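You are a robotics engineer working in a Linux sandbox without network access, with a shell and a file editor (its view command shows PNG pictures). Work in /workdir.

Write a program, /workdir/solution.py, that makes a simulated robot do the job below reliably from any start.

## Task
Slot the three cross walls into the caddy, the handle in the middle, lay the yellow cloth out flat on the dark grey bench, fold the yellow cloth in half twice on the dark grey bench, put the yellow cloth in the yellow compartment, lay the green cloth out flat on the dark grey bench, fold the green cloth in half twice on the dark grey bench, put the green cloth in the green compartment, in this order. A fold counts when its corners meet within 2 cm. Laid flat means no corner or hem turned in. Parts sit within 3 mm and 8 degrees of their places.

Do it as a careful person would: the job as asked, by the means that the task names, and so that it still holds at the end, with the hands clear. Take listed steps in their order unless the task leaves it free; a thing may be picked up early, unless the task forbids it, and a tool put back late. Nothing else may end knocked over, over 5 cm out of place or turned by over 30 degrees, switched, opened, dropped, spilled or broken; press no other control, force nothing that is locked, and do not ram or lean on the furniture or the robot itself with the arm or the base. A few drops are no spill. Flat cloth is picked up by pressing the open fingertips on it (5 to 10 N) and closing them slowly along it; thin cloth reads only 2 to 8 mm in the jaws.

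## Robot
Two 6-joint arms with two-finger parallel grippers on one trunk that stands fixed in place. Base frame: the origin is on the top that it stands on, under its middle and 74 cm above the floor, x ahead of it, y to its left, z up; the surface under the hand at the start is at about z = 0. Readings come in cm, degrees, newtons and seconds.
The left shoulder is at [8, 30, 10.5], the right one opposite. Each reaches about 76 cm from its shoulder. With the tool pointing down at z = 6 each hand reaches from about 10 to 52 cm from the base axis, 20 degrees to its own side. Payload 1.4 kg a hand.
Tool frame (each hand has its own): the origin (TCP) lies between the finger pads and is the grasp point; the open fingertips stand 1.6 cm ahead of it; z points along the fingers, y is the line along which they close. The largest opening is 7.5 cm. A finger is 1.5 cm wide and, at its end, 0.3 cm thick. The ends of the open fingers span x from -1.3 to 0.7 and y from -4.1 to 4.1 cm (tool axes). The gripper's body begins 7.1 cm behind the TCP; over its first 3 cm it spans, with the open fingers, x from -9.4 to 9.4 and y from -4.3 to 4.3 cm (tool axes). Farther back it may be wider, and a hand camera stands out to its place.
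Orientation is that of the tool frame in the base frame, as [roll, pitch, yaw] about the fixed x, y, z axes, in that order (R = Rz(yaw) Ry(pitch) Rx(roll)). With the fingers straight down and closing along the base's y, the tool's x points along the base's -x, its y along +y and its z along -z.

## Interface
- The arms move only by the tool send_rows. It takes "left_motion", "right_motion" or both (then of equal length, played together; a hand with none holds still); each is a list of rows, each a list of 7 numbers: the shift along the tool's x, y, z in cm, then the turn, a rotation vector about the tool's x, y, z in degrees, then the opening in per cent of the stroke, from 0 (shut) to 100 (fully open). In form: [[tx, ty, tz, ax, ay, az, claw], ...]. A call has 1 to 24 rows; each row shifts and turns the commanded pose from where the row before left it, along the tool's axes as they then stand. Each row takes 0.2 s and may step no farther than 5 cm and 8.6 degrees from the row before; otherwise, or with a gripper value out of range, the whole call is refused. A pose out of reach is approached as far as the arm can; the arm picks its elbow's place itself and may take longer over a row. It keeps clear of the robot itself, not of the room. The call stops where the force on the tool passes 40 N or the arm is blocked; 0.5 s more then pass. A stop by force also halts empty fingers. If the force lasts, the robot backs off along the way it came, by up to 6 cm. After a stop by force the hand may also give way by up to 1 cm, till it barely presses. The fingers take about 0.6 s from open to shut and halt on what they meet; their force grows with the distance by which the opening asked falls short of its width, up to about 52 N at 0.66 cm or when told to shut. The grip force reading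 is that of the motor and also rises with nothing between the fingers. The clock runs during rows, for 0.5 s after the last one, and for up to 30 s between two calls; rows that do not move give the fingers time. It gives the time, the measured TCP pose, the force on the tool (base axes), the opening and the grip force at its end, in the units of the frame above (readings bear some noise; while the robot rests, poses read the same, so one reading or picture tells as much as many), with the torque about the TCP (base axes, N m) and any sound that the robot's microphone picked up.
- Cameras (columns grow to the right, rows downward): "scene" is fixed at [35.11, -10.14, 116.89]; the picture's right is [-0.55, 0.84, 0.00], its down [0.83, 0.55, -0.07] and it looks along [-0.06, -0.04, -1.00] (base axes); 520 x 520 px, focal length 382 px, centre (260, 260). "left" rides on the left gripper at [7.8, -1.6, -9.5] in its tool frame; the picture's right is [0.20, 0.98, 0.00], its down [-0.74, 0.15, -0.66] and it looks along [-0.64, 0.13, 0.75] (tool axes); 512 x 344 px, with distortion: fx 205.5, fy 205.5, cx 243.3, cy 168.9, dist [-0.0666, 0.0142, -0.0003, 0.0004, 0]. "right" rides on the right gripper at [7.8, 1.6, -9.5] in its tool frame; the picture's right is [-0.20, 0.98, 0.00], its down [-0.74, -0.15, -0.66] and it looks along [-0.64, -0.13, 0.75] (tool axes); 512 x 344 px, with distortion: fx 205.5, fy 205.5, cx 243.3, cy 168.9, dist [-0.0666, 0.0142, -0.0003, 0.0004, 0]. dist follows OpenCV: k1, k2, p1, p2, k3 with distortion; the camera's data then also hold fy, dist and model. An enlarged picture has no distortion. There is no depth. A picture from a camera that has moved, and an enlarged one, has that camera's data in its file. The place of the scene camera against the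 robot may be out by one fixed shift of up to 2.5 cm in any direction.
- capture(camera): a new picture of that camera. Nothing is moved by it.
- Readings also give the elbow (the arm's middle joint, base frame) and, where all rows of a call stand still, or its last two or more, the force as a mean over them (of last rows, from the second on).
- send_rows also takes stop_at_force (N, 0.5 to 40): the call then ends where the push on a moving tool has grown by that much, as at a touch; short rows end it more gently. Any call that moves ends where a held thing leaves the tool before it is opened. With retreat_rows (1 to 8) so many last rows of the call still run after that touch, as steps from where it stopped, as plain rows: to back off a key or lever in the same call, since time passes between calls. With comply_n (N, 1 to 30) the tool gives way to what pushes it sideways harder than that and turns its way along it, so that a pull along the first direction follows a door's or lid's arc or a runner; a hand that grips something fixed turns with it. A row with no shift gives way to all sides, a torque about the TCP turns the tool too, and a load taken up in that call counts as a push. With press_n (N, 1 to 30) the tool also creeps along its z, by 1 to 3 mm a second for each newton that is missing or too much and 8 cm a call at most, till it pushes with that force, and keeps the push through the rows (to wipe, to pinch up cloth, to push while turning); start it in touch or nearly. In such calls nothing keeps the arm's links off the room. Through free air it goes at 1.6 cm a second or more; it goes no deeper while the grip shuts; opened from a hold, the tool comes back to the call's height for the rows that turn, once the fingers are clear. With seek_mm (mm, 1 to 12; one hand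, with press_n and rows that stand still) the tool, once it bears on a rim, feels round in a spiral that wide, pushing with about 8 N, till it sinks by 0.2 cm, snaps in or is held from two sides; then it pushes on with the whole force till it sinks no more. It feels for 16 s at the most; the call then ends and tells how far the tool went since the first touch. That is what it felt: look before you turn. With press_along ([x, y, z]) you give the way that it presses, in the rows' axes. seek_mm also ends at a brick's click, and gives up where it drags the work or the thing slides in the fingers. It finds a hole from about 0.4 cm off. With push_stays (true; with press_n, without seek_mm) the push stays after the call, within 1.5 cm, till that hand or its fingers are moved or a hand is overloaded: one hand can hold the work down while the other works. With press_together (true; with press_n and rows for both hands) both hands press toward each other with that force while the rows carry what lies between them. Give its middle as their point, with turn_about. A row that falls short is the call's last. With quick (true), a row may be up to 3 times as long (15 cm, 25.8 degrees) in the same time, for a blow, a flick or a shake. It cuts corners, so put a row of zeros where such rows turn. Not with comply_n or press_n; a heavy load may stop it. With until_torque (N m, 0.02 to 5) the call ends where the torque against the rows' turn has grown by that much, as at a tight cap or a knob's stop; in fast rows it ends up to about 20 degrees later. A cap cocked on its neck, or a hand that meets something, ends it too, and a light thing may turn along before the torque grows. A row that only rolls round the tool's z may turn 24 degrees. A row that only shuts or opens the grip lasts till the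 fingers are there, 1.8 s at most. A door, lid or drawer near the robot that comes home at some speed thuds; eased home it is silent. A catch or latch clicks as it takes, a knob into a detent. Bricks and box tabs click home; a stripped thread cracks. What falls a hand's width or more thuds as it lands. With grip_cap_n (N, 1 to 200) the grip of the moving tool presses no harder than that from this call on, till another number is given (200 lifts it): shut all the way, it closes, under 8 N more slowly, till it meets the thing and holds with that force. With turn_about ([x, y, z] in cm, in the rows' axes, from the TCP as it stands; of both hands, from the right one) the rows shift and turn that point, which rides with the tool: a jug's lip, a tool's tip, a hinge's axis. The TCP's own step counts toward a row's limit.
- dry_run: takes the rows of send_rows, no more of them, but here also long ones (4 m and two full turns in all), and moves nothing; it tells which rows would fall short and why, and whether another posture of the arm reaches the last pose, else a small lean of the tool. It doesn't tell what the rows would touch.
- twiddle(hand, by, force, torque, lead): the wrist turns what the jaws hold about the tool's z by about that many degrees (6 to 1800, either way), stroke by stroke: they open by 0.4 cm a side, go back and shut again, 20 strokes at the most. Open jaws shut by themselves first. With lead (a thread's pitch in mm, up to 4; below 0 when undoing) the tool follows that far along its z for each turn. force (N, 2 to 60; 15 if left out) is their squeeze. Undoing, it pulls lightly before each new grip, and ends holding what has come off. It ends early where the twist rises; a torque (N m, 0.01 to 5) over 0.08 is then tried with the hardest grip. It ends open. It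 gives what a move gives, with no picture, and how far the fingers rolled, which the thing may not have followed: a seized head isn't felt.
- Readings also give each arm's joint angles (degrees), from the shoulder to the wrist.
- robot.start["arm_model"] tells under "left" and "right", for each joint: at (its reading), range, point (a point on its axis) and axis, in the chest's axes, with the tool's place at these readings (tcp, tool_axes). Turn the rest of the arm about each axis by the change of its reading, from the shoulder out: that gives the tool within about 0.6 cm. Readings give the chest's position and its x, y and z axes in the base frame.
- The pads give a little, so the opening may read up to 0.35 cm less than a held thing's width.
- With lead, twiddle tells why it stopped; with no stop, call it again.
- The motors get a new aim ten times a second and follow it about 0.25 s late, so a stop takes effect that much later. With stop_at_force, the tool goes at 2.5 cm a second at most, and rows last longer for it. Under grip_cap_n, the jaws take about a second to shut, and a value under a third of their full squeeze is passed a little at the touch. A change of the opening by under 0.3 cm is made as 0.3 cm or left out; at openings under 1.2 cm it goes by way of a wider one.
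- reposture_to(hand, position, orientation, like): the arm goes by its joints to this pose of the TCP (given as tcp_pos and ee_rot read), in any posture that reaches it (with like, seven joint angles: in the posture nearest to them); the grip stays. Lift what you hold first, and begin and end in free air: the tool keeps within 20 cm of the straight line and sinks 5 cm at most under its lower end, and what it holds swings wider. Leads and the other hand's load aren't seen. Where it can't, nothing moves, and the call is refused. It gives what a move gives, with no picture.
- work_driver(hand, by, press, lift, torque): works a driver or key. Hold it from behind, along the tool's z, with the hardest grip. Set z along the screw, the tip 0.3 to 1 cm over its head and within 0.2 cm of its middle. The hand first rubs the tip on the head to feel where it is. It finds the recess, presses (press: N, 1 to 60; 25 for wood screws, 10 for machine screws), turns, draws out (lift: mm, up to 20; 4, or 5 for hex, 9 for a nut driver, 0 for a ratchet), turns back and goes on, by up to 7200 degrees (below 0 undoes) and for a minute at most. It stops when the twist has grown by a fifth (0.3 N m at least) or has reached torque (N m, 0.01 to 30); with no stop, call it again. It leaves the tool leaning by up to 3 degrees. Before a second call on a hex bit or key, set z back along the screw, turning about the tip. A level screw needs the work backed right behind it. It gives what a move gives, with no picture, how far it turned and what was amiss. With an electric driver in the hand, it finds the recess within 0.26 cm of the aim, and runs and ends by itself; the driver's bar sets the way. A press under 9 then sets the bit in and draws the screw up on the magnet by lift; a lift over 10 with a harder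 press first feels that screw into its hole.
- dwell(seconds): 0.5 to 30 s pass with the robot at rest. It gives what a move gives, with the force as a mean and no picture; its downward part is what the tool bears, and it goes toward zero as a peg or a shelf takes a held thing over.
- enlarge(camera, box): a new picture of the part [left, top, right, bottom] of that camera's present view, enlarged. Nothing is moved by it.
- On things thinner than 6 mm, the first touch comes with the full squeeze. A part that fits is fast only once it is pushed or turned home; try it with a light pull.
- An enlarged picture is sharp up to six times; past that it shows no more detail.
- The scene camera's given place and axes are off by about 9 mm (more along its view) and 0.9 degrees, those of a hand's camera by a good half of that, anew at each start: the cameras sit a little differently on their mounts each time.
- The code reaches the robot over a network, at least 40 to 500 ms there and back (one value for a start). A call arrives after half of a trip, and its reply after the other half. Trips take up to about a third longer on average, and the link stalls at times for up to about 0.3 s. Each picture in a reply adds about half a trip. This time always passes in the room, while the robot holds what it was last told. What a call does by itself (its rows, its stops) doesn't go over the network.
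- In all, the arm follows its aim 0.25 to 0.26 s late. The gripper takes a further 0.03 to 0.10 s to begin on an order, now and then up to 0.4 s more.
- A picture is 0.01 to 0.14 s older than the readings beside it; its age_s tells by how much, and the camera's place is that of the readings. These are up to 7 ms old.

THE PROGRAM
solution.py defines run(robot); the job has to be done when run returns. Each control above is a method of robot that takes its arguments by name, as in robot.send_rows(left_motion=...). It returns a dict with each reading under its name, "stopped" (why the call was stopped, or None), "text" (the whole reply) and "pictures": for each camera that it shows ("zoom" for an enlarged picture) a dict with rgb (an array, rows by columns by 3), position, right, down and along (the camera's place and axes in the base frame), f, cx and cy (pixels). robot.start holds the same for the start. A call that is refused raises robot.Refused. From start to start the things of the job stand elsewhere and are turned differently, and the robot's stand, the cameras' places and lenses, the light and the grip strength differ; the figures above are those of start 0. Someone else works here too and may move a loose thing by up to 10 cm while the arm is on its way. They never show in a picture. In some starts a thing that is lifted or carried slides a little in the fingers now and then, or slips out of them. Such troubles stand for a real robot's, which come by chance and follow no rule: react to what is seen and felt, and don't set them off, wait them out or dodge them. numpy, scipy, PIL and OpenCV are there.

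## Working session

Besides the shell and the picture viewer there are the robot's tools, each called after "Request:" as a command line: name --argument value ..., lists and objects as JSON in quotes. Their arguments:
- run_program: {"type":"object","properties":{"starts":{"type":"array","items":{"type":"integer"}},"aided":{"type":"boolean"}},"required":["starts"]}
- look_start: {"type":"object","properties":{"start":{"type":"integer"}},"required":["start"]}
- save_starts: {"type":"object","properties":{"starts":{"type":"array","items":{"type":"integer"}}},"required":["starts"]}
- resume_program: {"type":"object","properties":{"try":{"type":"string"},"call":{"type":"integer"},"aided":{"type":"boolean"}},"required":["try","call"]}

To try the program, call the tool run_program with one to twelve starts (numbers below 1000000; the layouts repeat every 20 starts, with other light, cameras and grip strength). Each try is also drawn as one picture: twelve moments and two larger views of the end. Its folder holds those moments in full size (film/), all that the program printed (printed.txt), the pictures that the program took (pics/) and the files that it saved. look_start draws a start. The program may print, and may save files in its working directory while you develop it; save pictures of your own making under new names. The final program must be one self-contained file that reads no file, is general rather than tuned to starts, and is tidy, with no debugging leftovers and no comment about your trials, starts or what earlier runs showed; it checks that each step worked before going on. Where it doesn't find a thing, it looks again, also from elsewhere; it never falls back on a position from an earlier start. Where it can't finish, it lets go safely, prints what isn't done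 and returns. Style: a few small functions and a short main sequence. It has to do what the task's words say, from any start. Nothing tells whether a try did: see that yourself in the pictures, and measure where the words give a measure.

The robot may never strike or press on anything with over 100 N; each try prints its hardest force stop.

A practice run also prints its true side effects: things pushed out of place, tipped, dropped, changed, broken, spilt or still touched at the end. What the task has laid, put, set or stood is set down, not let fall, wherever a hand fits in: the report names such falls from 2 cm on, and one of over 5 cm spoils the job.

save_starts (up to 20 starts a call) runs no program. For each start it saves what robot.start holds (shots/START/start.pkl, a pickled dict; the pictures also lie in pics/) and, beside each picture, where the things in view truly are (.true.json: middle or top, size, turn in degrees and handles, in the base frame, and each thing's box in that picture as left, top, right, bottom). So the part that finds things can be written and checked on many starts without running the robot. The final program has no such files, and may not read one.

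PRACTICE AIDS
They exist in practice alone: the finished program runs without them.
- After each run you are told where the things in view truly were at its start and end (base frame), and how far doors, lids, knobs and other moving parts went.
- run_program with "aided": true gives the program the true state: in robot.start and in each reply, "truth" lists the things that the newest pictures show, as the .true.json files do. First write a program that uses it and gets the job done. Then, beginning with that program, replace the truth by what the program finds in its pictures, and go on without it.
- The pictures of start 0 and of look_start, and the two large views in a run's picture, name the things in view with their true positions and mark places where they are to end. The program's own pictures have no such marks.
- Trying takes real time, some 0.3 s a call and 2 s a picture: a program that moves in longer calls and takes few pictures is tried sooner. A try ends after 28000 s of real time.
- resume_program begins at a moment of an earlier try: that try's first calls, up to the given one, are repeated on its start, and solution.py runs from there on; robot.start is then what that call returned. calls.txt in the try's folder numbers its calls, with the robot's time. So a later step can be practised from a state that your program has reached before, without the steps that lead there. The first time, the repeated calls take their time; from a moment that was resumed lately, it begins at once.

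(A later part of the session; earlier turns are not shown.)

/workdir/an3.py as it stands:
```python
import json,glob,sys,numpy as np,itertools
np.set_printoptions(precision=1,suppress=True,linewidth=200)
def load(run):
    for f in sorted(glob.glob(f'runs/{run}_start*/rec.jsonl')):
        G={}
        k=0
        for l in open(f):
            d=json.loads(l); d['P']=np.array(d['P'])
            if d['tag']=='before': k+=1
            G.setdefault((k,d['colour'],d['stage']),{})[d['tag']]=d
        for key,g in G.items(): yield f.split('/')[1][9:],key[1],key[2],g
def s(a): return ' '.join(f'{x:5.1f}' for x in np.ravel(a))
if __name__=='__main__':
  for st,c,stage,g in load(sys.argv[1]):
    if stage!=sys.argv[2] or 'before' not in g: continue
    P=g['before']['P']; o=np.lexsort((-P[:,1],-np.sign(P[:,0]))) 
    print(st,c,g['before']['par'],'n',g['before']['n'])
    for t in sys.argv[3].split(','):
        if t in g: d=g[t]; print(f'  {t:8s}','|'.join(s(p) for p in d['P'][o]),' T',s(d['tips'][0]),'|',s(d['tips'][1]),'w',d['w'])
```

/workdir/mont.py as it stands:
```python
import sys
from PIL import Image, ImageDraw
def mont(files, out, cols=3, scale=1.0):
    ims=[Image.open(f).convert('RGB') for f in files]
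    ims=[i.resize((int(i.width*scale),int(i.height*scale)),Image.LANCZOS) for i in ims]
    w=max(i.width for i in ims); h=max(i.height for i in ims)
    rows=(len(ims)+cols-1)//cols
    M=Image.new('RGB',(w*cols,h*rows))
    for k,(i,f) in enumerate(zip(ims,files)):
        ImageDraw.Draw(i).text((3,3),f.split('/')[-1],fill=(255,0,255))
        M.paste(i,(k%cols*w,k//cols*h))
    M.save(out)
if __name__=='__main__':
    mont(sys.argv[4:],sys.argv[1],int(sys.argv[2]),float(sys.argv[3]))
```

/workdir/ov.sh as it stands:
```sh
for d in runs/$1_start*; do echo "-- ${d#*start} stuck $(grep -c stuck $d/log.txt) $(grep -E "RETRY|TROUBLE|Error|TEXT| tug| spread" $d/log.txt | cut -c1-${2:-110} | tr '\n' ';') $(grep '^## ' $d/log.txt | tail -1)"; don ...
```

View /workdir/v/m.png

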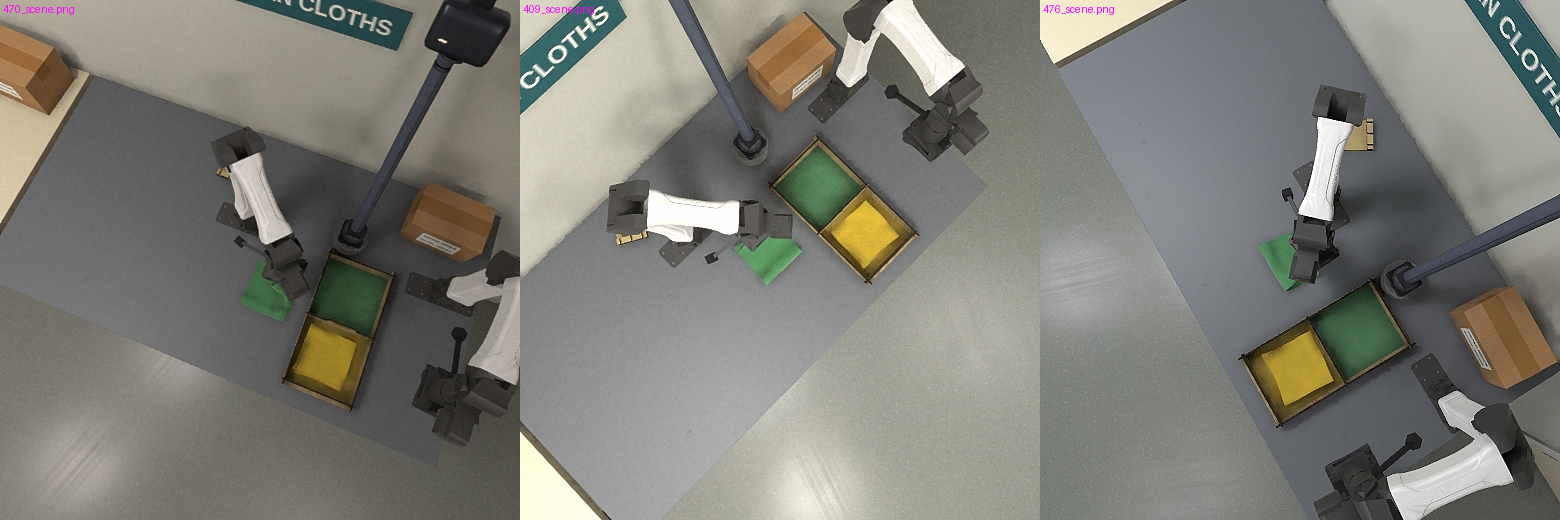

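```bash
cd /workdir; grep -l "not in the fingers" runs/0[67]*/log.txt runs/080*/log.txt | tr '\n' ' '; echo; for r in 074 075 076 077 078 079 080; do echo "=== $r"; bash ov.sh $r 70 | cut -c1-330; done; cat an7.py
```

```text
runs/061_start20/log.txt runs/061_start21/log.txt runs/061_start31/log.txt runs/062_start33/log.txt runs/062_start40/log.txt runs/062_start44/log.txt runs/062_start45/log.txt runs/062_start47/log.txt runs/062_start48/log.txt runs/062_start49/log.txt runs/062_start53/log.txt 
=== 074
-- 103 stuck 0    TEXT 218 ['left hand out of reach, approached as far as the arm can;TROUBLE a pose was out of reach Traceback (most recent call last):;   TEXT 225 ['left hand out of reach, approached as far as the arm can;    note('TROUBLE',e,traceback.format_exc()); cell.let_go(); return; ## yellowonce call 160 t=291.3
-- 105 stuck 0  ## end call 436 t=765.4
-- 106 stuck 1    TEXT 211 ['left hand out of reach, approached as far as the arm can;TROUBLE a pose was out of reach Traceback (most recent call last):;   TEXT 219 ['left hand out of reach, approached as far as the arm can;    note('TROUBLE',e,traceback.format_exc()); cell.let_go(); return; ## yellowonce call 174 t=358.5
-- 110 stuck 1    TEXT 227 ['left hand out of reach, approached as far as the arm can;TROUBLE a pose was out of reach Traceback (most recent call last):;   TEXT 235 ['left hand out of reach, approached as far as the arm can;    note('TROUBLE',e,traceback.format_exc()); cell.let_go(); return; ## yellowonce call 172 t=289.3
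-- 112 stuck 2  tug [ 47.35 -39.     0.  ];   TEXT 277 ['left hand out of reach, approached as far as the arm can;TROUBLE a pose was out of reach Traceback (most recent call last):;   TEXT 285 ['left hand out of reach, approached as far as the arm can;    note('TROUBLE',e,traceback.format_exc()); cell.let_go(); return; ## yellow
-- 113 stuck 1 RETRY seat_wall Lost('a part is not where it was'); tug [ 45.95 -40.4    0.  ]; tug [ 46.55 -39.2    0.  ]; ## end call 563 t=1216.1
-- 114 stuck 3    TEXT 409 ['left hand out of reach, approached as far as the arm can;TROUBLE a pose was out of reach Traceback (most recent call last):;   TEXT 417 ['left hand out of reach, approached as far as the arm can;    note('TROUBLE',e,traceback.format_exc()); cell.let_go(); return; ## greenonce call 368 t=625.0
-- 115 stuck 0    TEXT 199 ['left hand out of reach, approached as far as the arm can;TROUBLE a pose was out of reach Traceback (most recent call last):;   TEXT 202 ['left hand out of reach, approached as far as the arm can;   TEXT 208 ['left hand out of reach, approached as far as the arm can;    note('TROUBLE',e,traceback.form
-- 116 stuck 0    TEXT 204 ['left hand out of reach, approached as far as the arm can;TROUBLE a pose was out of reach Traceback (most recent call last):;   TEXT 212 ['left hand out of reach, approached as far as the arm can;    note('TROUBLE',e,traceback.format_exc()); cell.let_go(); return; ## yellowonce call 148 t=259.5
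-- 117 stuck 0    TEXT 188 ['left hand out of reach, approached as far as the arm can;TROUBLE a pose was out of reach Traceback (most recent call last):;   TEXT 191 ['left hand out of reach, approached as far as the arm can;   TEXT 197 ['left hand out of reach, approached as far as the arm can;    note('TROUBLE',e,traceback.form
-- 118 stuck 0    TEXT 208 ['left hand out of reach, approached as far as the arm can;TROUBLE a pose was out of reach Traceback (most recent call last):;   TEXT 216 ['left hand out of reach, approached as far as the arm can;    note('TROUBLE',e,traceback.format_exc()); cell.let_go(); return; ## yellowonce call 154 t=306.1
-- 119 stuck 0    TEXT 356 ['left hand out of reach, approached as far as the arm can;TROUBLE a pose was out of reach Traceback (most recent call last):;   TEXT 364 ['left hand out of reach, approached as far as the arm can;    note('TROUBLE',e,traceback.format_exc()); cell.let_go(); return; ## greenonce call 306 t=644.4
=== 075
-- 120 stuck 0  ## yellowin call 252 t=402.2
-- 121 stuck 3  ## yellowin call 315 t=605.9
-- 122 stuck 0 RETRY put_in Lost('the fingers did not get the cloth');RETRY put_in Lost('the fingers did not get the cloth');RETRY put_in Lost('the fingers did not get the cloth');TROUBLE the yellow cloth did not go into its compartment Traceback (mo; ## yellowtwice call 190 t=334.8
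-- 123 stuck 1  ## yellowin call 254 t=513.2
-- 124 stuck 0  ## yellowin call 239 t=459.0
-- 125 stuck 3 RETRY put_in Lost('the fingers did not get the cloth');RETRY put_in Lost('the fingers did not get the cloth'); ## yellowin call 388 t=694.0
-- 126 stuck 0 RETRY put_in Lost('the fingers did not get the cloth');RETRY put_in Lost('the fingers did not get the cloth');RETRY put_in Lost('the fingers did not get the cloth');TROUBLE the yellow cloth did not go into its compartment Traceback (mo; ## yellowtwice call 192 t=343.1
-- 127 stuck 1  ## yellowin call 274 t=493.0
-- 128 stuck 0  ## yellowin call 233 t=422.9
-- 129 stuck 0 RETRY put_in Lost('the fingers did not get the cloth');RETRY put_in Lost('the fingers did not get the cloth');RETRY put_in Lost('the fingers did not get the cloth');TROUBLE the yellow cloth did not go into its compartment Traceback (mo; ## yellowtwice call 180 t=317.2
-- 130 stuck 0 RETRY put_in Lost('the fingers did not get the cloth');RETRY put_in Lost('the fingers did not get the cloth');RETRY put_in Lost('the fingers did not get the cloth');TROUBLE the yellow cloth did not go into its compartment Traceback (mo; ## yellowtwice call 197 t=316.0
-- 131 stuck 0  ## yellowin call 250 t=425.9
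=== 076
-- 85 stuck 0  
=== 077
-- 85 stuck 0  
=== 078
-- 85 stuck 0  
=== 079
-- 132 stuck 0  tug [ 47.15 -39.4    0.  ]; tug [ 47.75 -39.     0.  ]; tug [ 43.79 -41.16   0.  ]; tug [ 47.76 -14.81   0.  ];   TEXT 370 ["right hand out of reach, approached as far as the arm ca;RETRY put_in Lost('the fingers did not get the cloth');RETRY put_in Lost('the fingers did not get the cloth');RETRY put_in Lost('the
-- 133 stuck 0  tug [ 47.5 -39.3   0. ]; tug [ 19.84 -14.61   0.  ]; spread [ 45.6 -14.6   0. ] [ 44.8 -41.8   0. ] angle -2; spread [ 45.  -11.8   0. ] [ 43.4 -38.    0. ] angle -3; tug [ 46.8  -37.35   0.  ]; tug [ 21.3 -11.7   0. ]; spread [47.2 -9.4  0. ] [ 47.8 -36.6   0. ] angle 1; spread [43.2 -9.6  0. ] [ 42.  -36.6   0.
-- 134 stuck 1  ## end call 513 t=891.9
-- 135 stuck 0  ## end call 431 t=779.4
-- 136 stuck 0 RETRY move_rest Slipped('stopped in row 19 (right hand): the held thin; ## end call 484 t=864.8
-- 137 stuck 0  ## end call 436 t=738.9
-- 138 stuck 0 RETRY put_in Lost('the fingers did not get the cloth');RETRY put_in Lost('the fingers did not get the cloth');RETRY put_in Lost('the fingers did not get the cloth');TROUBLE the green cloth did not go into its compartment Traceback (mos; ## greentwice call 368 t=678.8
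-- 139 stuck 1    TEXT 346 ["right hand out of reach, approached as far as the arm ca;RETRY twice;RETRY put_in Lost('the fingers did not get the cloth');RETRY put_in Lost('the fingers did not get the cloth');RETRY put_in Lost('the fingers did not get the cloth');TROUBLE the green cloth did not go into its compartment Traceback (
-- 140 stuck 0  tug [ 49.11 -37.29   0.  ]; tug [ 47.7 -39.1   0. ]; spread [ 47.  -11.4   0. ] [ 47.8 -38.6   0. ] angle 2; tug [47.35 -8.6   0.  ]; tug [50.16 -7.81  0.  ]; spread [52.6 -7.6  0. ] [ 49.  -34.8   0. ] angle -8; spread [ 47.4 -12.4   0. ] [ 42.4 -39.2   0. ] angle -11;RETRY lay_flat Lost('the fingers did not get
-- 141 stuck 2 RETRY seat_wall Slipped('stopped in row 2 (right hand): the held thing;RETRY move_rest Lost('the fingers missed'); ## end call 509 t=849.9
-- 142 stuck 1  ## end call 454 t=942.4
-- 143 stuck 6    TEXT 238 ['right hand out of reach, approached as far as the arm ca;   TEXT 242 ['right hand out of reach, approached as far as the arm ca;   TEXT 245 ['right hand out of reach, approached as far as the arm ca;   TEXT 248 ['right hand out of reach, approached as far as the arm ca;   TEXT 251 ['right hand out of
=== 080
-- 144 stuck 0  ## greenin call 419 t=819.9
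-- 145 stuck 0  ## greenin call 402 t=841.0
-- 146 stuck 0  ## greenin call 410 t=774.0
-- 147 stuck 0  ## greenin call 407 t=729.9
-- 148 stuck 0 RETRY put_in Lost('the fingers did not get the cloth'); ## greenin call 444 t=863.0
-- 149 stuck 0  ## greenin call 393 t=748.0
-- 150 stuck 0  ## greenin call 410 t=851.7
-- 151 stuck 0  ## greenin call 393 t=731.8
-- 152 stuck 0 RETRY move_rest Lost('a part is not where it was');RETRY move_rest Lost('a part is not where it was'); 
-- 153 stuck 0  tug [ 41.58 -44.97   0.  ]; tug [ 47.96 -16.02   0.  ]; tug [ 47.96 -13.81   0.  ];RETRY put_in Lost('the fingers did not get the cloth'); ## greenin call 549 t=977.1
-- 160 stuck 0 RETRY seat_wall Slipped('stopped in row 4 (right hand): the held thing;RETRY seat_wall Lost('the wall is not to be seen'); 
-- 163 stuck 3 TROUBLE stopped in row 4 (left hand): the force on the tool passed its; ## greenflat call 369 t=743.9
from an3 import *
run=sys.argv[1]; stage=sys.argv[2]; tags=sys.argv[3].split(','); keys=sys.argv[4].split(',') if len(sys.argv)>4 else []
for st,c,sg,g in load(run):
    if sg!=stage or tags[0] not in g: continue
    par=g[tags[0]]['par']; line=f"{st:>2s}{c[0]} "+' '.join(f'{par[k]}' for k in keys if k in par)
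    for t in tags:
        if t not in g: continue
        P=g[t]['P']; line+=f" |{t[:3]} w{g[t]['w'][1]:.2f}"
        if t==tags[0]: line+=f" ({P[0,0]:5.1f})"; P0=P
        elif t=='pinched': line+=f" ({P[0,0]-P0[0,0]:4.1f})"
        line+=''.join(f" {P[i,0]-P[0,0]:4.1f},{P[i,1]-P[0,1]:4.1f}" for i in (3,1,2))
        line+=f" m{max(np.linalg.norm(a-b) for a in P for b in P):.1f}"
    print(line)
```

```bash
cd /workdir; grep -E "==|TEXT|STOP|RETRY|stuck|sunk|released|levelling|Error|Trouble|align" runs/079_start143/log.txt | cut -c1-260 | head -70; grep -E "TEXT" runs/079_start13[29]/log.txt | cut -c1-500
```

```text
== slot 0 place 0 grasp [0.  0.  3.7] lean 12
  align off [0.93 0.04 2.05] true [ 0.  -0.6  6.5] yaw 0 tilt 2 z [6.6, 13.6] caddy [31.0, 5.5] 90.0
  align off [0.11 0.04 0.82] true [-0.1  0.1  5.3] yaw 0 tilt 0 z [5.7, 12.1] caddy [31.0, 5.5] 90.0
  align off [0.05 0.19 0.14] true [-0.2  0.   4.4] yaw 0 tilt 0 z [4.9, 11.1] caddy [31.0, 5.5] 90.0
  sunk 0.03 0.08 [-0.01  0.    0.06] true [ 0.  -0.1  0. ] yaw 0 tilt 0 z [0.5, 6.7] caddy [31.0, 5.5] 90.0
  released [ 0.  -0.1  0. ] yaw 0 tilt 0 z [0.5, 6.7] caddy [31.0, 5.5] 90.0
== slot 1 place -3.2 grasp [0.  0.  1.8] lean 39
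  align off [0.9  0.54 2.23] true [-0.5  -0.4   7.05] yaw 0 tilt 1 z [7.4, 11.3] caddy [31.0, 5.5] 90.0
  align off [0.41 0.33 0.91] true [0.3  0.5  5.45] yaw -1 tilt 0 z [5.9, 9.5] caddy [31.0, 5.5] 90.0
  align off [0.3  0.24 1.15] true [0.2  0.3  5.65] yaw 0 tilt 2 z [6.0, 9.9] caddy [31.0, 5.5] 90.0
  align off [0.04 0.17 0.05] true [0.1  0.3  4.55] yaw 0 tilt 1 z [4.9, 8.7] caddy [31.0, 5.5] 90.0
  stuck drift -0.50 true [0.7  0.9  3.05] yaw 1 tilt 4 z [3.0, 7.6] caddy [31.0, 5.6] 90.0
  align off [0.26 0.68 1.33] true [-0.5   0.1   5.85] yaw 1 tilt 1 z [6.1, 10.1] caddy [31.0, 5.6] 90.0
  align off [0.04 0.42 0.23] true [0.3  0.1  4.45] yaw 0 tilt 0 z [4.9, 8.5] caddy [31.0, 5.6] 90.0
  align off [0.08 0.05 0.11] true [-0.    0.3   4.75] yaw 0 tilt 0 z [5.2, 8.7] caddy [31.0, 5.6] 90.0
  stuck drift -0.60 true [0.5  1.   2.85] yaw 1 tilt 5 z [2.6, 7.6] caddy [31.0, 5.6] 90.0
  align off [0.25 0.7  1.79] true [-0.5   0.2   6.15] yaw 1 tilt 2 z [6.2, 10.6] caddy [31.0, 5.5] 90.0
  align off [0.36 0.16 1.33] true [ 0.1  -0.3   3.45] yaw -1 tilt 1 z [3.8, 7.5] caddy [31.0, 5.5] 90.0
  align off [0.24 0.22 1.04] true [0.4  0.2  5.85] yaw 0 tilt 2 z [6.2, 10.0] caddy [31.0, 5.5] 90.0
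  align off [0.61 0.72 0.74] true [0.6  0.3  5.25] yaw 0 tilt 2 z [5.7, 9.4] caddy [31.0, 5.5] 90.0
  align off [0.52 0.16 0.31] true [-0.1  -0.5   4.35] yaw 0 tilt 1 z [4.8, 8.5] caddy [31.0, 5.5] 90.0
  stuck drift -0.60 true [0.4  0.34 2.15] yaw 2 tilt 3 z [2.3, 6.5] caddy [30.9, 5.9] 89.0
  align off [0.37 0.32 2.12] true [-0.29 -0.48  6.05] yaw 0 tilt 3 z [6.0, 10.6] caddy [30.9, 5.9] 89.0
  align off [0.38 0.08 0.2 ] true [ 0.01 -0.47  4.65] yaw -1 tilt 1 z [4.9, 8.8] caddy [30.9, 5.9] 89.0
  align off [0.18 0.15 0.3 ] true [ 0.01 -0.17  4.45] yaw -1 tilt 0 z [4.9, 8.5] caddy [30.9, 5.9] 89.0
  stuck drift -0.60 true [0.09 0.63 2.05] yaw 1 tilt 3 z [2.1, 6.5] caddy [30.9, 5.9] 89.0
  align off [0.09 0.57 2.34] true [-0.49 -0.18  6.15] yaw 0 tilt 4 z [5.9, 10.8] caddy [30.9, 5.9] 89.0
  align off [0.21 0.06 0.37] true [ 0.01 -0.37  4.75] yaw -1 tilt 1 z [5.0, 9.0] caddy [30.9, 5.9] 89.0
  stuck drift -0.60 true [0.31 0.4  2.05] yaw 2 tilt 4 z [2.1, 6.5] caddy [30.8, 6.4] 87.0
  levelling [ 38.16 -27.19   1.67]
  align off [0.58 0.73 2.5 ] true [-0.28  0.07  6.95] yaw 3 tilt 2 z [7.1, 11.3] caddy [30.8, 6.4] 87.0
  align off [0.87 0.3  1.28] true [0.19 0.66 5.65] yaw -1 tilt 1 z [5.9, 9.9] caddy [30.8, 6.5] 88.0
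  align off [0.18 0.32 0.62] true [-0.28 -0.15  4.05] yaw -1 tilt 1 z [4.5, 8.0] caddy [30.8, 6.5] 88.0
  align off [0.13 0.04 0.16] true [-0.08 -0.15  4.55] yaw -1 tilt 1 z [5.0, 8.5] caddy [30.8, 6.5] 88.0
  sunk 0.08 0.07 [-0.07  0.    0.07] true [ 0.02 -0.24  0.05] yaw -1 tilt 0 z [0.5, 4.0] caddy [30.4, 6.5] 88.0
  released [ 0.02 -0.24  0.05] yaw -1 tilt 0 z [0.5, 4.0] caddy [30.4, 6.5] 88.0
== slot -1 place 3.2 grasp [0.  0.  1.8] lean 0
  align off [4.21 1.21 2.01] true [ 0.66 -1.93  7.05] yaw 2 tilt 1 z [7.4, 11.1] caddy [30.4, 6.5] 88.0
  align off [0.04 0.08 0.62] true [0.11 2.35 5.15] yaw -1 tilt 0 z [5.6, 9.2] caddy [30.4, 6.5] 88.0
  align off [0.02 0.07 0.38] true [0.01 2.35 4.25] yaw -1 tilt 1 z [4.7, 8.3] caddy [30.4, 6.5] 88.0
  sunk -0.15 1.13 [ 0.16 -0.01  0.49] true [0.11 2.35 0.55] yaw 0 tilt 4 z [0.4, 5.2] caddy [30.4, 6.5] 88.0
  sunk -0.08 1.12 [ 0.2  -0.    0.52] true [0.01 1.32 0.55] yaw 1 tilt 3 z [0.4, 5.1] caddy [30.5, 6.5] 87.0
  sunk -0.04 1.12 [ 0.24 -0.    0.54] true [0.02 1.02 0.55] yaw 0 tilt 3 z [0.4, 5.1] caddy [30.5, 6.5] 87.0
  sunk -0.08 1.12 [ 0.31 -0.    0.52] true [0.03 0.82 0.55] yaw 1 tilt 3 z [0.4, 5.1] caddy [30.5, 6.5] 87.0
  stuck drift 0.60 true [0.05 1.05 0.55] yaw 0 tilt 3 z [0.4, 5.1] caddy [30.5, 6.3] 88.0
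  align off [0.98 0.71 0.8 ] true [0.45 0.54 5.45] yaw 1 tilt 2 z [5.6, 9.8] caddy [31.3, 6.3] 87.0
   TEXT 238 ['right hand out of reach, approached as far as the arm can: row 1 (row 1: the arm would meet the other arm; short by 0.8 cm and 1.0 degrees)']
  align off [0.87 0.8  1.03] true [0.53 0.94 5.25] yaw 0 tilt 2 z [5.5, 9.5] caddy [31.3, 6.3] 87.0
   TEXT 242 ['right hand out of reach, approached as far as the arm can: row 1 (row 1: the arm would meet the other arm; short by 1.4 cm and 2.0 degrees)']
  align off [0.81 0.81 1.13] true [0.52 1.04 5.35] yaw 0 tilt 2 z [5.5, 9.6] caddy [31.3, 6.3] 87.0
   TEXT 245 ['right hand out of reach, approached as far as the arm can: row 1 (row 1: the arm would meet the other arm; short by 1.5 cm and 2.0 degrees)']
  align off [0.77 0.81 1.09] true [0.52 1.04 5.35] yaw 0 tilt 2 z [5.5, 9.6] caddy [31.3, 6.3] 87.0
   TEXT 248 ['right hand out of reach, approached as far as the arm can: row 1 (row 1: the arm would meet the other arm; short by 1.5 cm and 2.0 degrees)']
  align off [0.79 0.81 1.12] true [0.52 1.04 5.35] yaw 0 tilt 2 z [5.5, 9.6] caddy [31.3, 6.3] 87.0
   TEXT 251 ['right hand out of reach, approached as far as the arm can: row 1 (row 1: the arm would meet the other arm; short by 1.4 cm and 2.0 degrees)']
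   TEXT 253 ['right hand out of reach, approached as far as the arm can: row 7 (row 7: the arm would meet the other arm; short by 0.5 cm and 0.0 degrees)']
   TEXT 255 ['right hand out of reach, approached as far as the arm can: row 2 (row 2: the arm would meet the other arm; short by 0.5 cm and 0.0 degrees)']
RETRY seat_wall Stopped('a pose was out of reach')
   TEXT 260 ['right hand out of reach, approached as far as the arm can: row 4 (row 4: the arm would meet the other arm; short by 0.4 cm and 1.0 degrees)']
   TEXT 262 ['right hand out of reach, approached as far as the arm can: row 1 (row 1: the arm would meet the other arm; short by 1.6 cm and 2.0 degrees)']
runs/079_start132/log.txt:   TEXT 370 ["right hand out of reach, approached as far as the arm can: row 2 (row 2: the arm would meet the robot's body; short by 0.4 cm and 0.0 degrees)"]
runs/079_start139/log.txt:   TEXT 346 ["right hand out of reach, approached as far as the arm can: row 4 (row 4: the arm would meet the robot's body; short by 0.3 cm and 0.0 degrees)"]
```

```bash
cd /workdir; grep -E "==|TEXT|STOP|RETRY|stuck|sunk|released|levelling|Error|Trouble|align|watch" runs/079_start143/log.txt | cut -c1-200 | tail -n +72 | head -50; tail -3 runs/079_start143/log.txt; cat runs/07[4-9]_start*/log.txt runs/080*/log.txt | grep -c "meet the other arm"; grep -l "meet the other arm" runs/0[5-8]*/log.txt; grep -n -A42 "slot -1" runs/079_start143/log.txt | cut -c1-180; ls runs/079_start143 | sed -n 60,100p | tr '\n' ' '
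```

```text
    raise (Slipped if 'left the tool' in why else Stopped)(why)
<run_path>.Stopped: a pose was out of reach

31
runs/062_start40/log.txt
runs/070_start63/log.txt
runs/070_start69/log.txt
runs/070_start72/log.txt
runs/070_start73/log.txt
runs/074_start103/log.txt
runs/074_start106/log.txt
runs/074_start110/log.txt
runs/074_start112/log.txt
runs/074_start114/log.txt
runs/074_start115/log.txt
runs/074_start116/log.txt
runs/074_start117/log.txt
runs/074_start118/log.txt
runs/074_start119/log.txt
runs/079_start143/log.txt
192:== slot -1 place 3.2 grasp [0.  0.  1.8] lean 0
193-   locate share 0.47 moved [ 0.16 -0.08  0.03] [-0.36  0.16 -0.81]
194-  before grip r t=251.2 c=186 real=381 tip=[ 27.12 -13.3    2.36] d=[ 0.06 -0.08  0.06] dR=[-0.4 -0.  -0.1] F=[0.4 0.9 1.1] w=2.64
195-  gripped r t=252.9 c=187 real=383 tip=[ 27.31 -13.23   2.17] d=[ 0.25 -0.01 -0.13] dR=[-0.2 -0.6 -0.2] F=[-1.1 -0.2  2.5] w=0.41
196-   watch share 0.48 [-0.66  0.86 -0.17] [-0.31  0.1  -2.39]
197-   watch share 0.58 [-0.69  0.92 -0.14] [-0.31  0.08 -2.32]
198-    guess 0 share 0.30 ends [-1.03 -0.61]
199-    guess 1 share 0.26 ends [-0.97 -0.52]
200-    guess 2 share 0.26 ends [-0.97 -0.53]
201-   shares 0.57 0.57 0.30 moved [-2.38 -0.   -0.82] [ 0.   -1.44  0.01]
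202-   locate share 0.49 moved [-0.68  1.29  0.43] [ 0.5   0.31 -2.12]
203-  align off [4.21 1.21 2.01] true [ 0.66 -1.93  7.05] yaw 2 tilt 1 z [7.4, 11.1] caddy [30.4, 6.5] 88.0
204-   locate share 0.62 moved [-0.65  1.29  0.47] [ 0.02  0.13 -2.29]
205-    guess 0 share 0.37 ends [0.59 0.6 ]
206-    guess 1 share 0.37 ends [0.59 0.6 ]
207-    guess 2 share 0.37 ends [0.59 0.6 ]
208-   shares 0.58 0.58 0.37 moved [-0.03 -0.    0.6 ] [-0.    0.68  0.01]
209-  align off [0.04 0.08 0.62] true [0.11 2.35 5.15] yaw -1 tilt 0 z [5.6, 9.2] caddy [30.4, 6.5] 88.0
210-   locate share 0.63 moved [-0.6   1.17  0.68] [ 0.11  0.01 -2.34]
211-  align off [0.02 0.07 0.38] true [0.01 2.35 4.25] yaw -1 tilt 1 z [4.7, 8.3] caddy [30.4, 6.5] 88.0
212-  mouth r t=279.5 c=206 real=423 tip=[10.13  9.77  4.89] d=[ 0.2  0.1 -0.3] dR=[-0.1 -0.1 -0.2] F=[0.7 6.5 0.5] w=0.38
213-  half down r t=283.1 c=207 real=428 tip=[10.01  9.86  4.16] d=[0.08 0.19 0.07] dR=[ 0.2 -0.4  0.3] F=[0.2 6.3 2.3] w=0.38
214-    guess 0 share 0.51 ends [0.05 0.17]
215-    guess 1 share 0.52 ends [0.05 0.17]
216-    guess 2 share 0.52 ends [0.05 0.17]
217-   shares 0.50 0.50 0.52 moved [0.4  0.   0.11] [-0.   -0.09  0.  ]
218-  half off [0.6  0.   1.12] [0.6  0.   1.08] true [0.1  2.45 1.05] yaw 0 tilt 1 z [1.5, 5.0] caddy [30.4, 6.5] 88.0
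219-   locate share 0.57 moved [-0.53  1.28  0.57] [ 0.32 -0.01 -2.38]
220-    guess 0 share 0.17 ends [ 0.06 -0.03]
221-    guess 1 share 0.53 ends [-0.15  1.15]
222-    guess 2 share 0.18 ends [0.17 0.19]
223-    guess 3 share 0.56 ends [-0.15  1.13]
224-   shares 0.49 0.49 0.56 moved [ 0.16 -0.01  0.49] [ 0.   -3.76  0.05]
225-  sunk -0.15 1.13 [ 0.16 -0.01  0.49] true [0.11 2.35 0.55] yaw 0 tilt 4 z [0.4, 5.2] caddy [30.4, 6.5] 88.0
226-   locate share 0.60 moved [-0.46  1.16  0.5 ] [ 0.17  0.05 -2.44]
227-    guess 0 share 0.12 ends [-0.03  0.05]
228-    guess 1 share 0.55 ends [-0.09  1.13]
229-    guess 2 share 0.22 ends [0.17 0.19]
230-    guess 3 share 0.57 ends [-0.08  1.12]
231-   shares 0.48 0.47 0.57 moved [ 0.2  -0.    0.52] [ 0.   -3.66  0.04]
232-  sunk -0.08 1.12 [ 0.2  -0.    0.52] true [0.01 1.32 0.55] yaw 1 tilt 3 z [0.4, 5.1] caddy [30.5, 6.5] 87.0
233-   locate share 0.58 moved [-0.49  1.15  0.4 ] [ 0.15  0.11 -2.35]
234-    guess 0 share 0.25 ends [0.09 0.26]
k057_137.jpg k058_140.jpg k059_140.jpg k060_141.jpg k061_145.jpg k062_146.jpg k063_146.jpg k064_149.jpg k065_149.jpg k066_150.jpg k067_153.jpg k068_153.jpg k069_161.jpg k070_161.jpg k071_162.jpg k072_166.jpg k073_167.jpg k074_167.jpg k075_171.jpg k076_175.jpg k077_178.jpg k078_178.jpg k079_180.jpg k080_181.jpg k081_181.jpg k082_184.jpg k083_190.jpg k084_191.jpg k085_195.jpg k086_195.jpg k087_196.jpg k088_200.jpg k089_201.jpg k090_201.jpg k091_205.jpg k092_208.jpg k093_208.jpg k094_210.jpg k095_211.jpg k096_211.jpg k097_216.jpg 
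```

```bash
cd /workdir; d=runs/079_start143; python3 mont.py v/m.png 2 1.4 $d/k087_196.jpg $d/k088_200.jpg $d/k090_201.jpg $d/k093_208.jpg; diff old/src15/g_walls.py src/g_walls.py
```

```text
54a55,58
>     if share < SEEN:
>         raise Lost('the caddy is not where it was')
>     if max(map(dist, cell.watched.corners(), cell.caddy.corners())) > .7:
>         cell.caddy = upright(cell.watched)
164a169
>     watch_slot(cell, cell.slot(index))
166d170
<     watch_slot(cell, goal)
176c180,181
<         wall = sight_wall(cell, wall.carried(ORIGIN, arm.pose), cell.caddy, 2.5).carried(arm.pose, ORIGIN)
---
>         held = wall.carried(ORIGIN, arm.pose)
>         wall = sight_wall(cell, held, cell.locate(look(arm), cell.caddy, [held]), 2.5).carried(arm.pose, ORIGIN)
```

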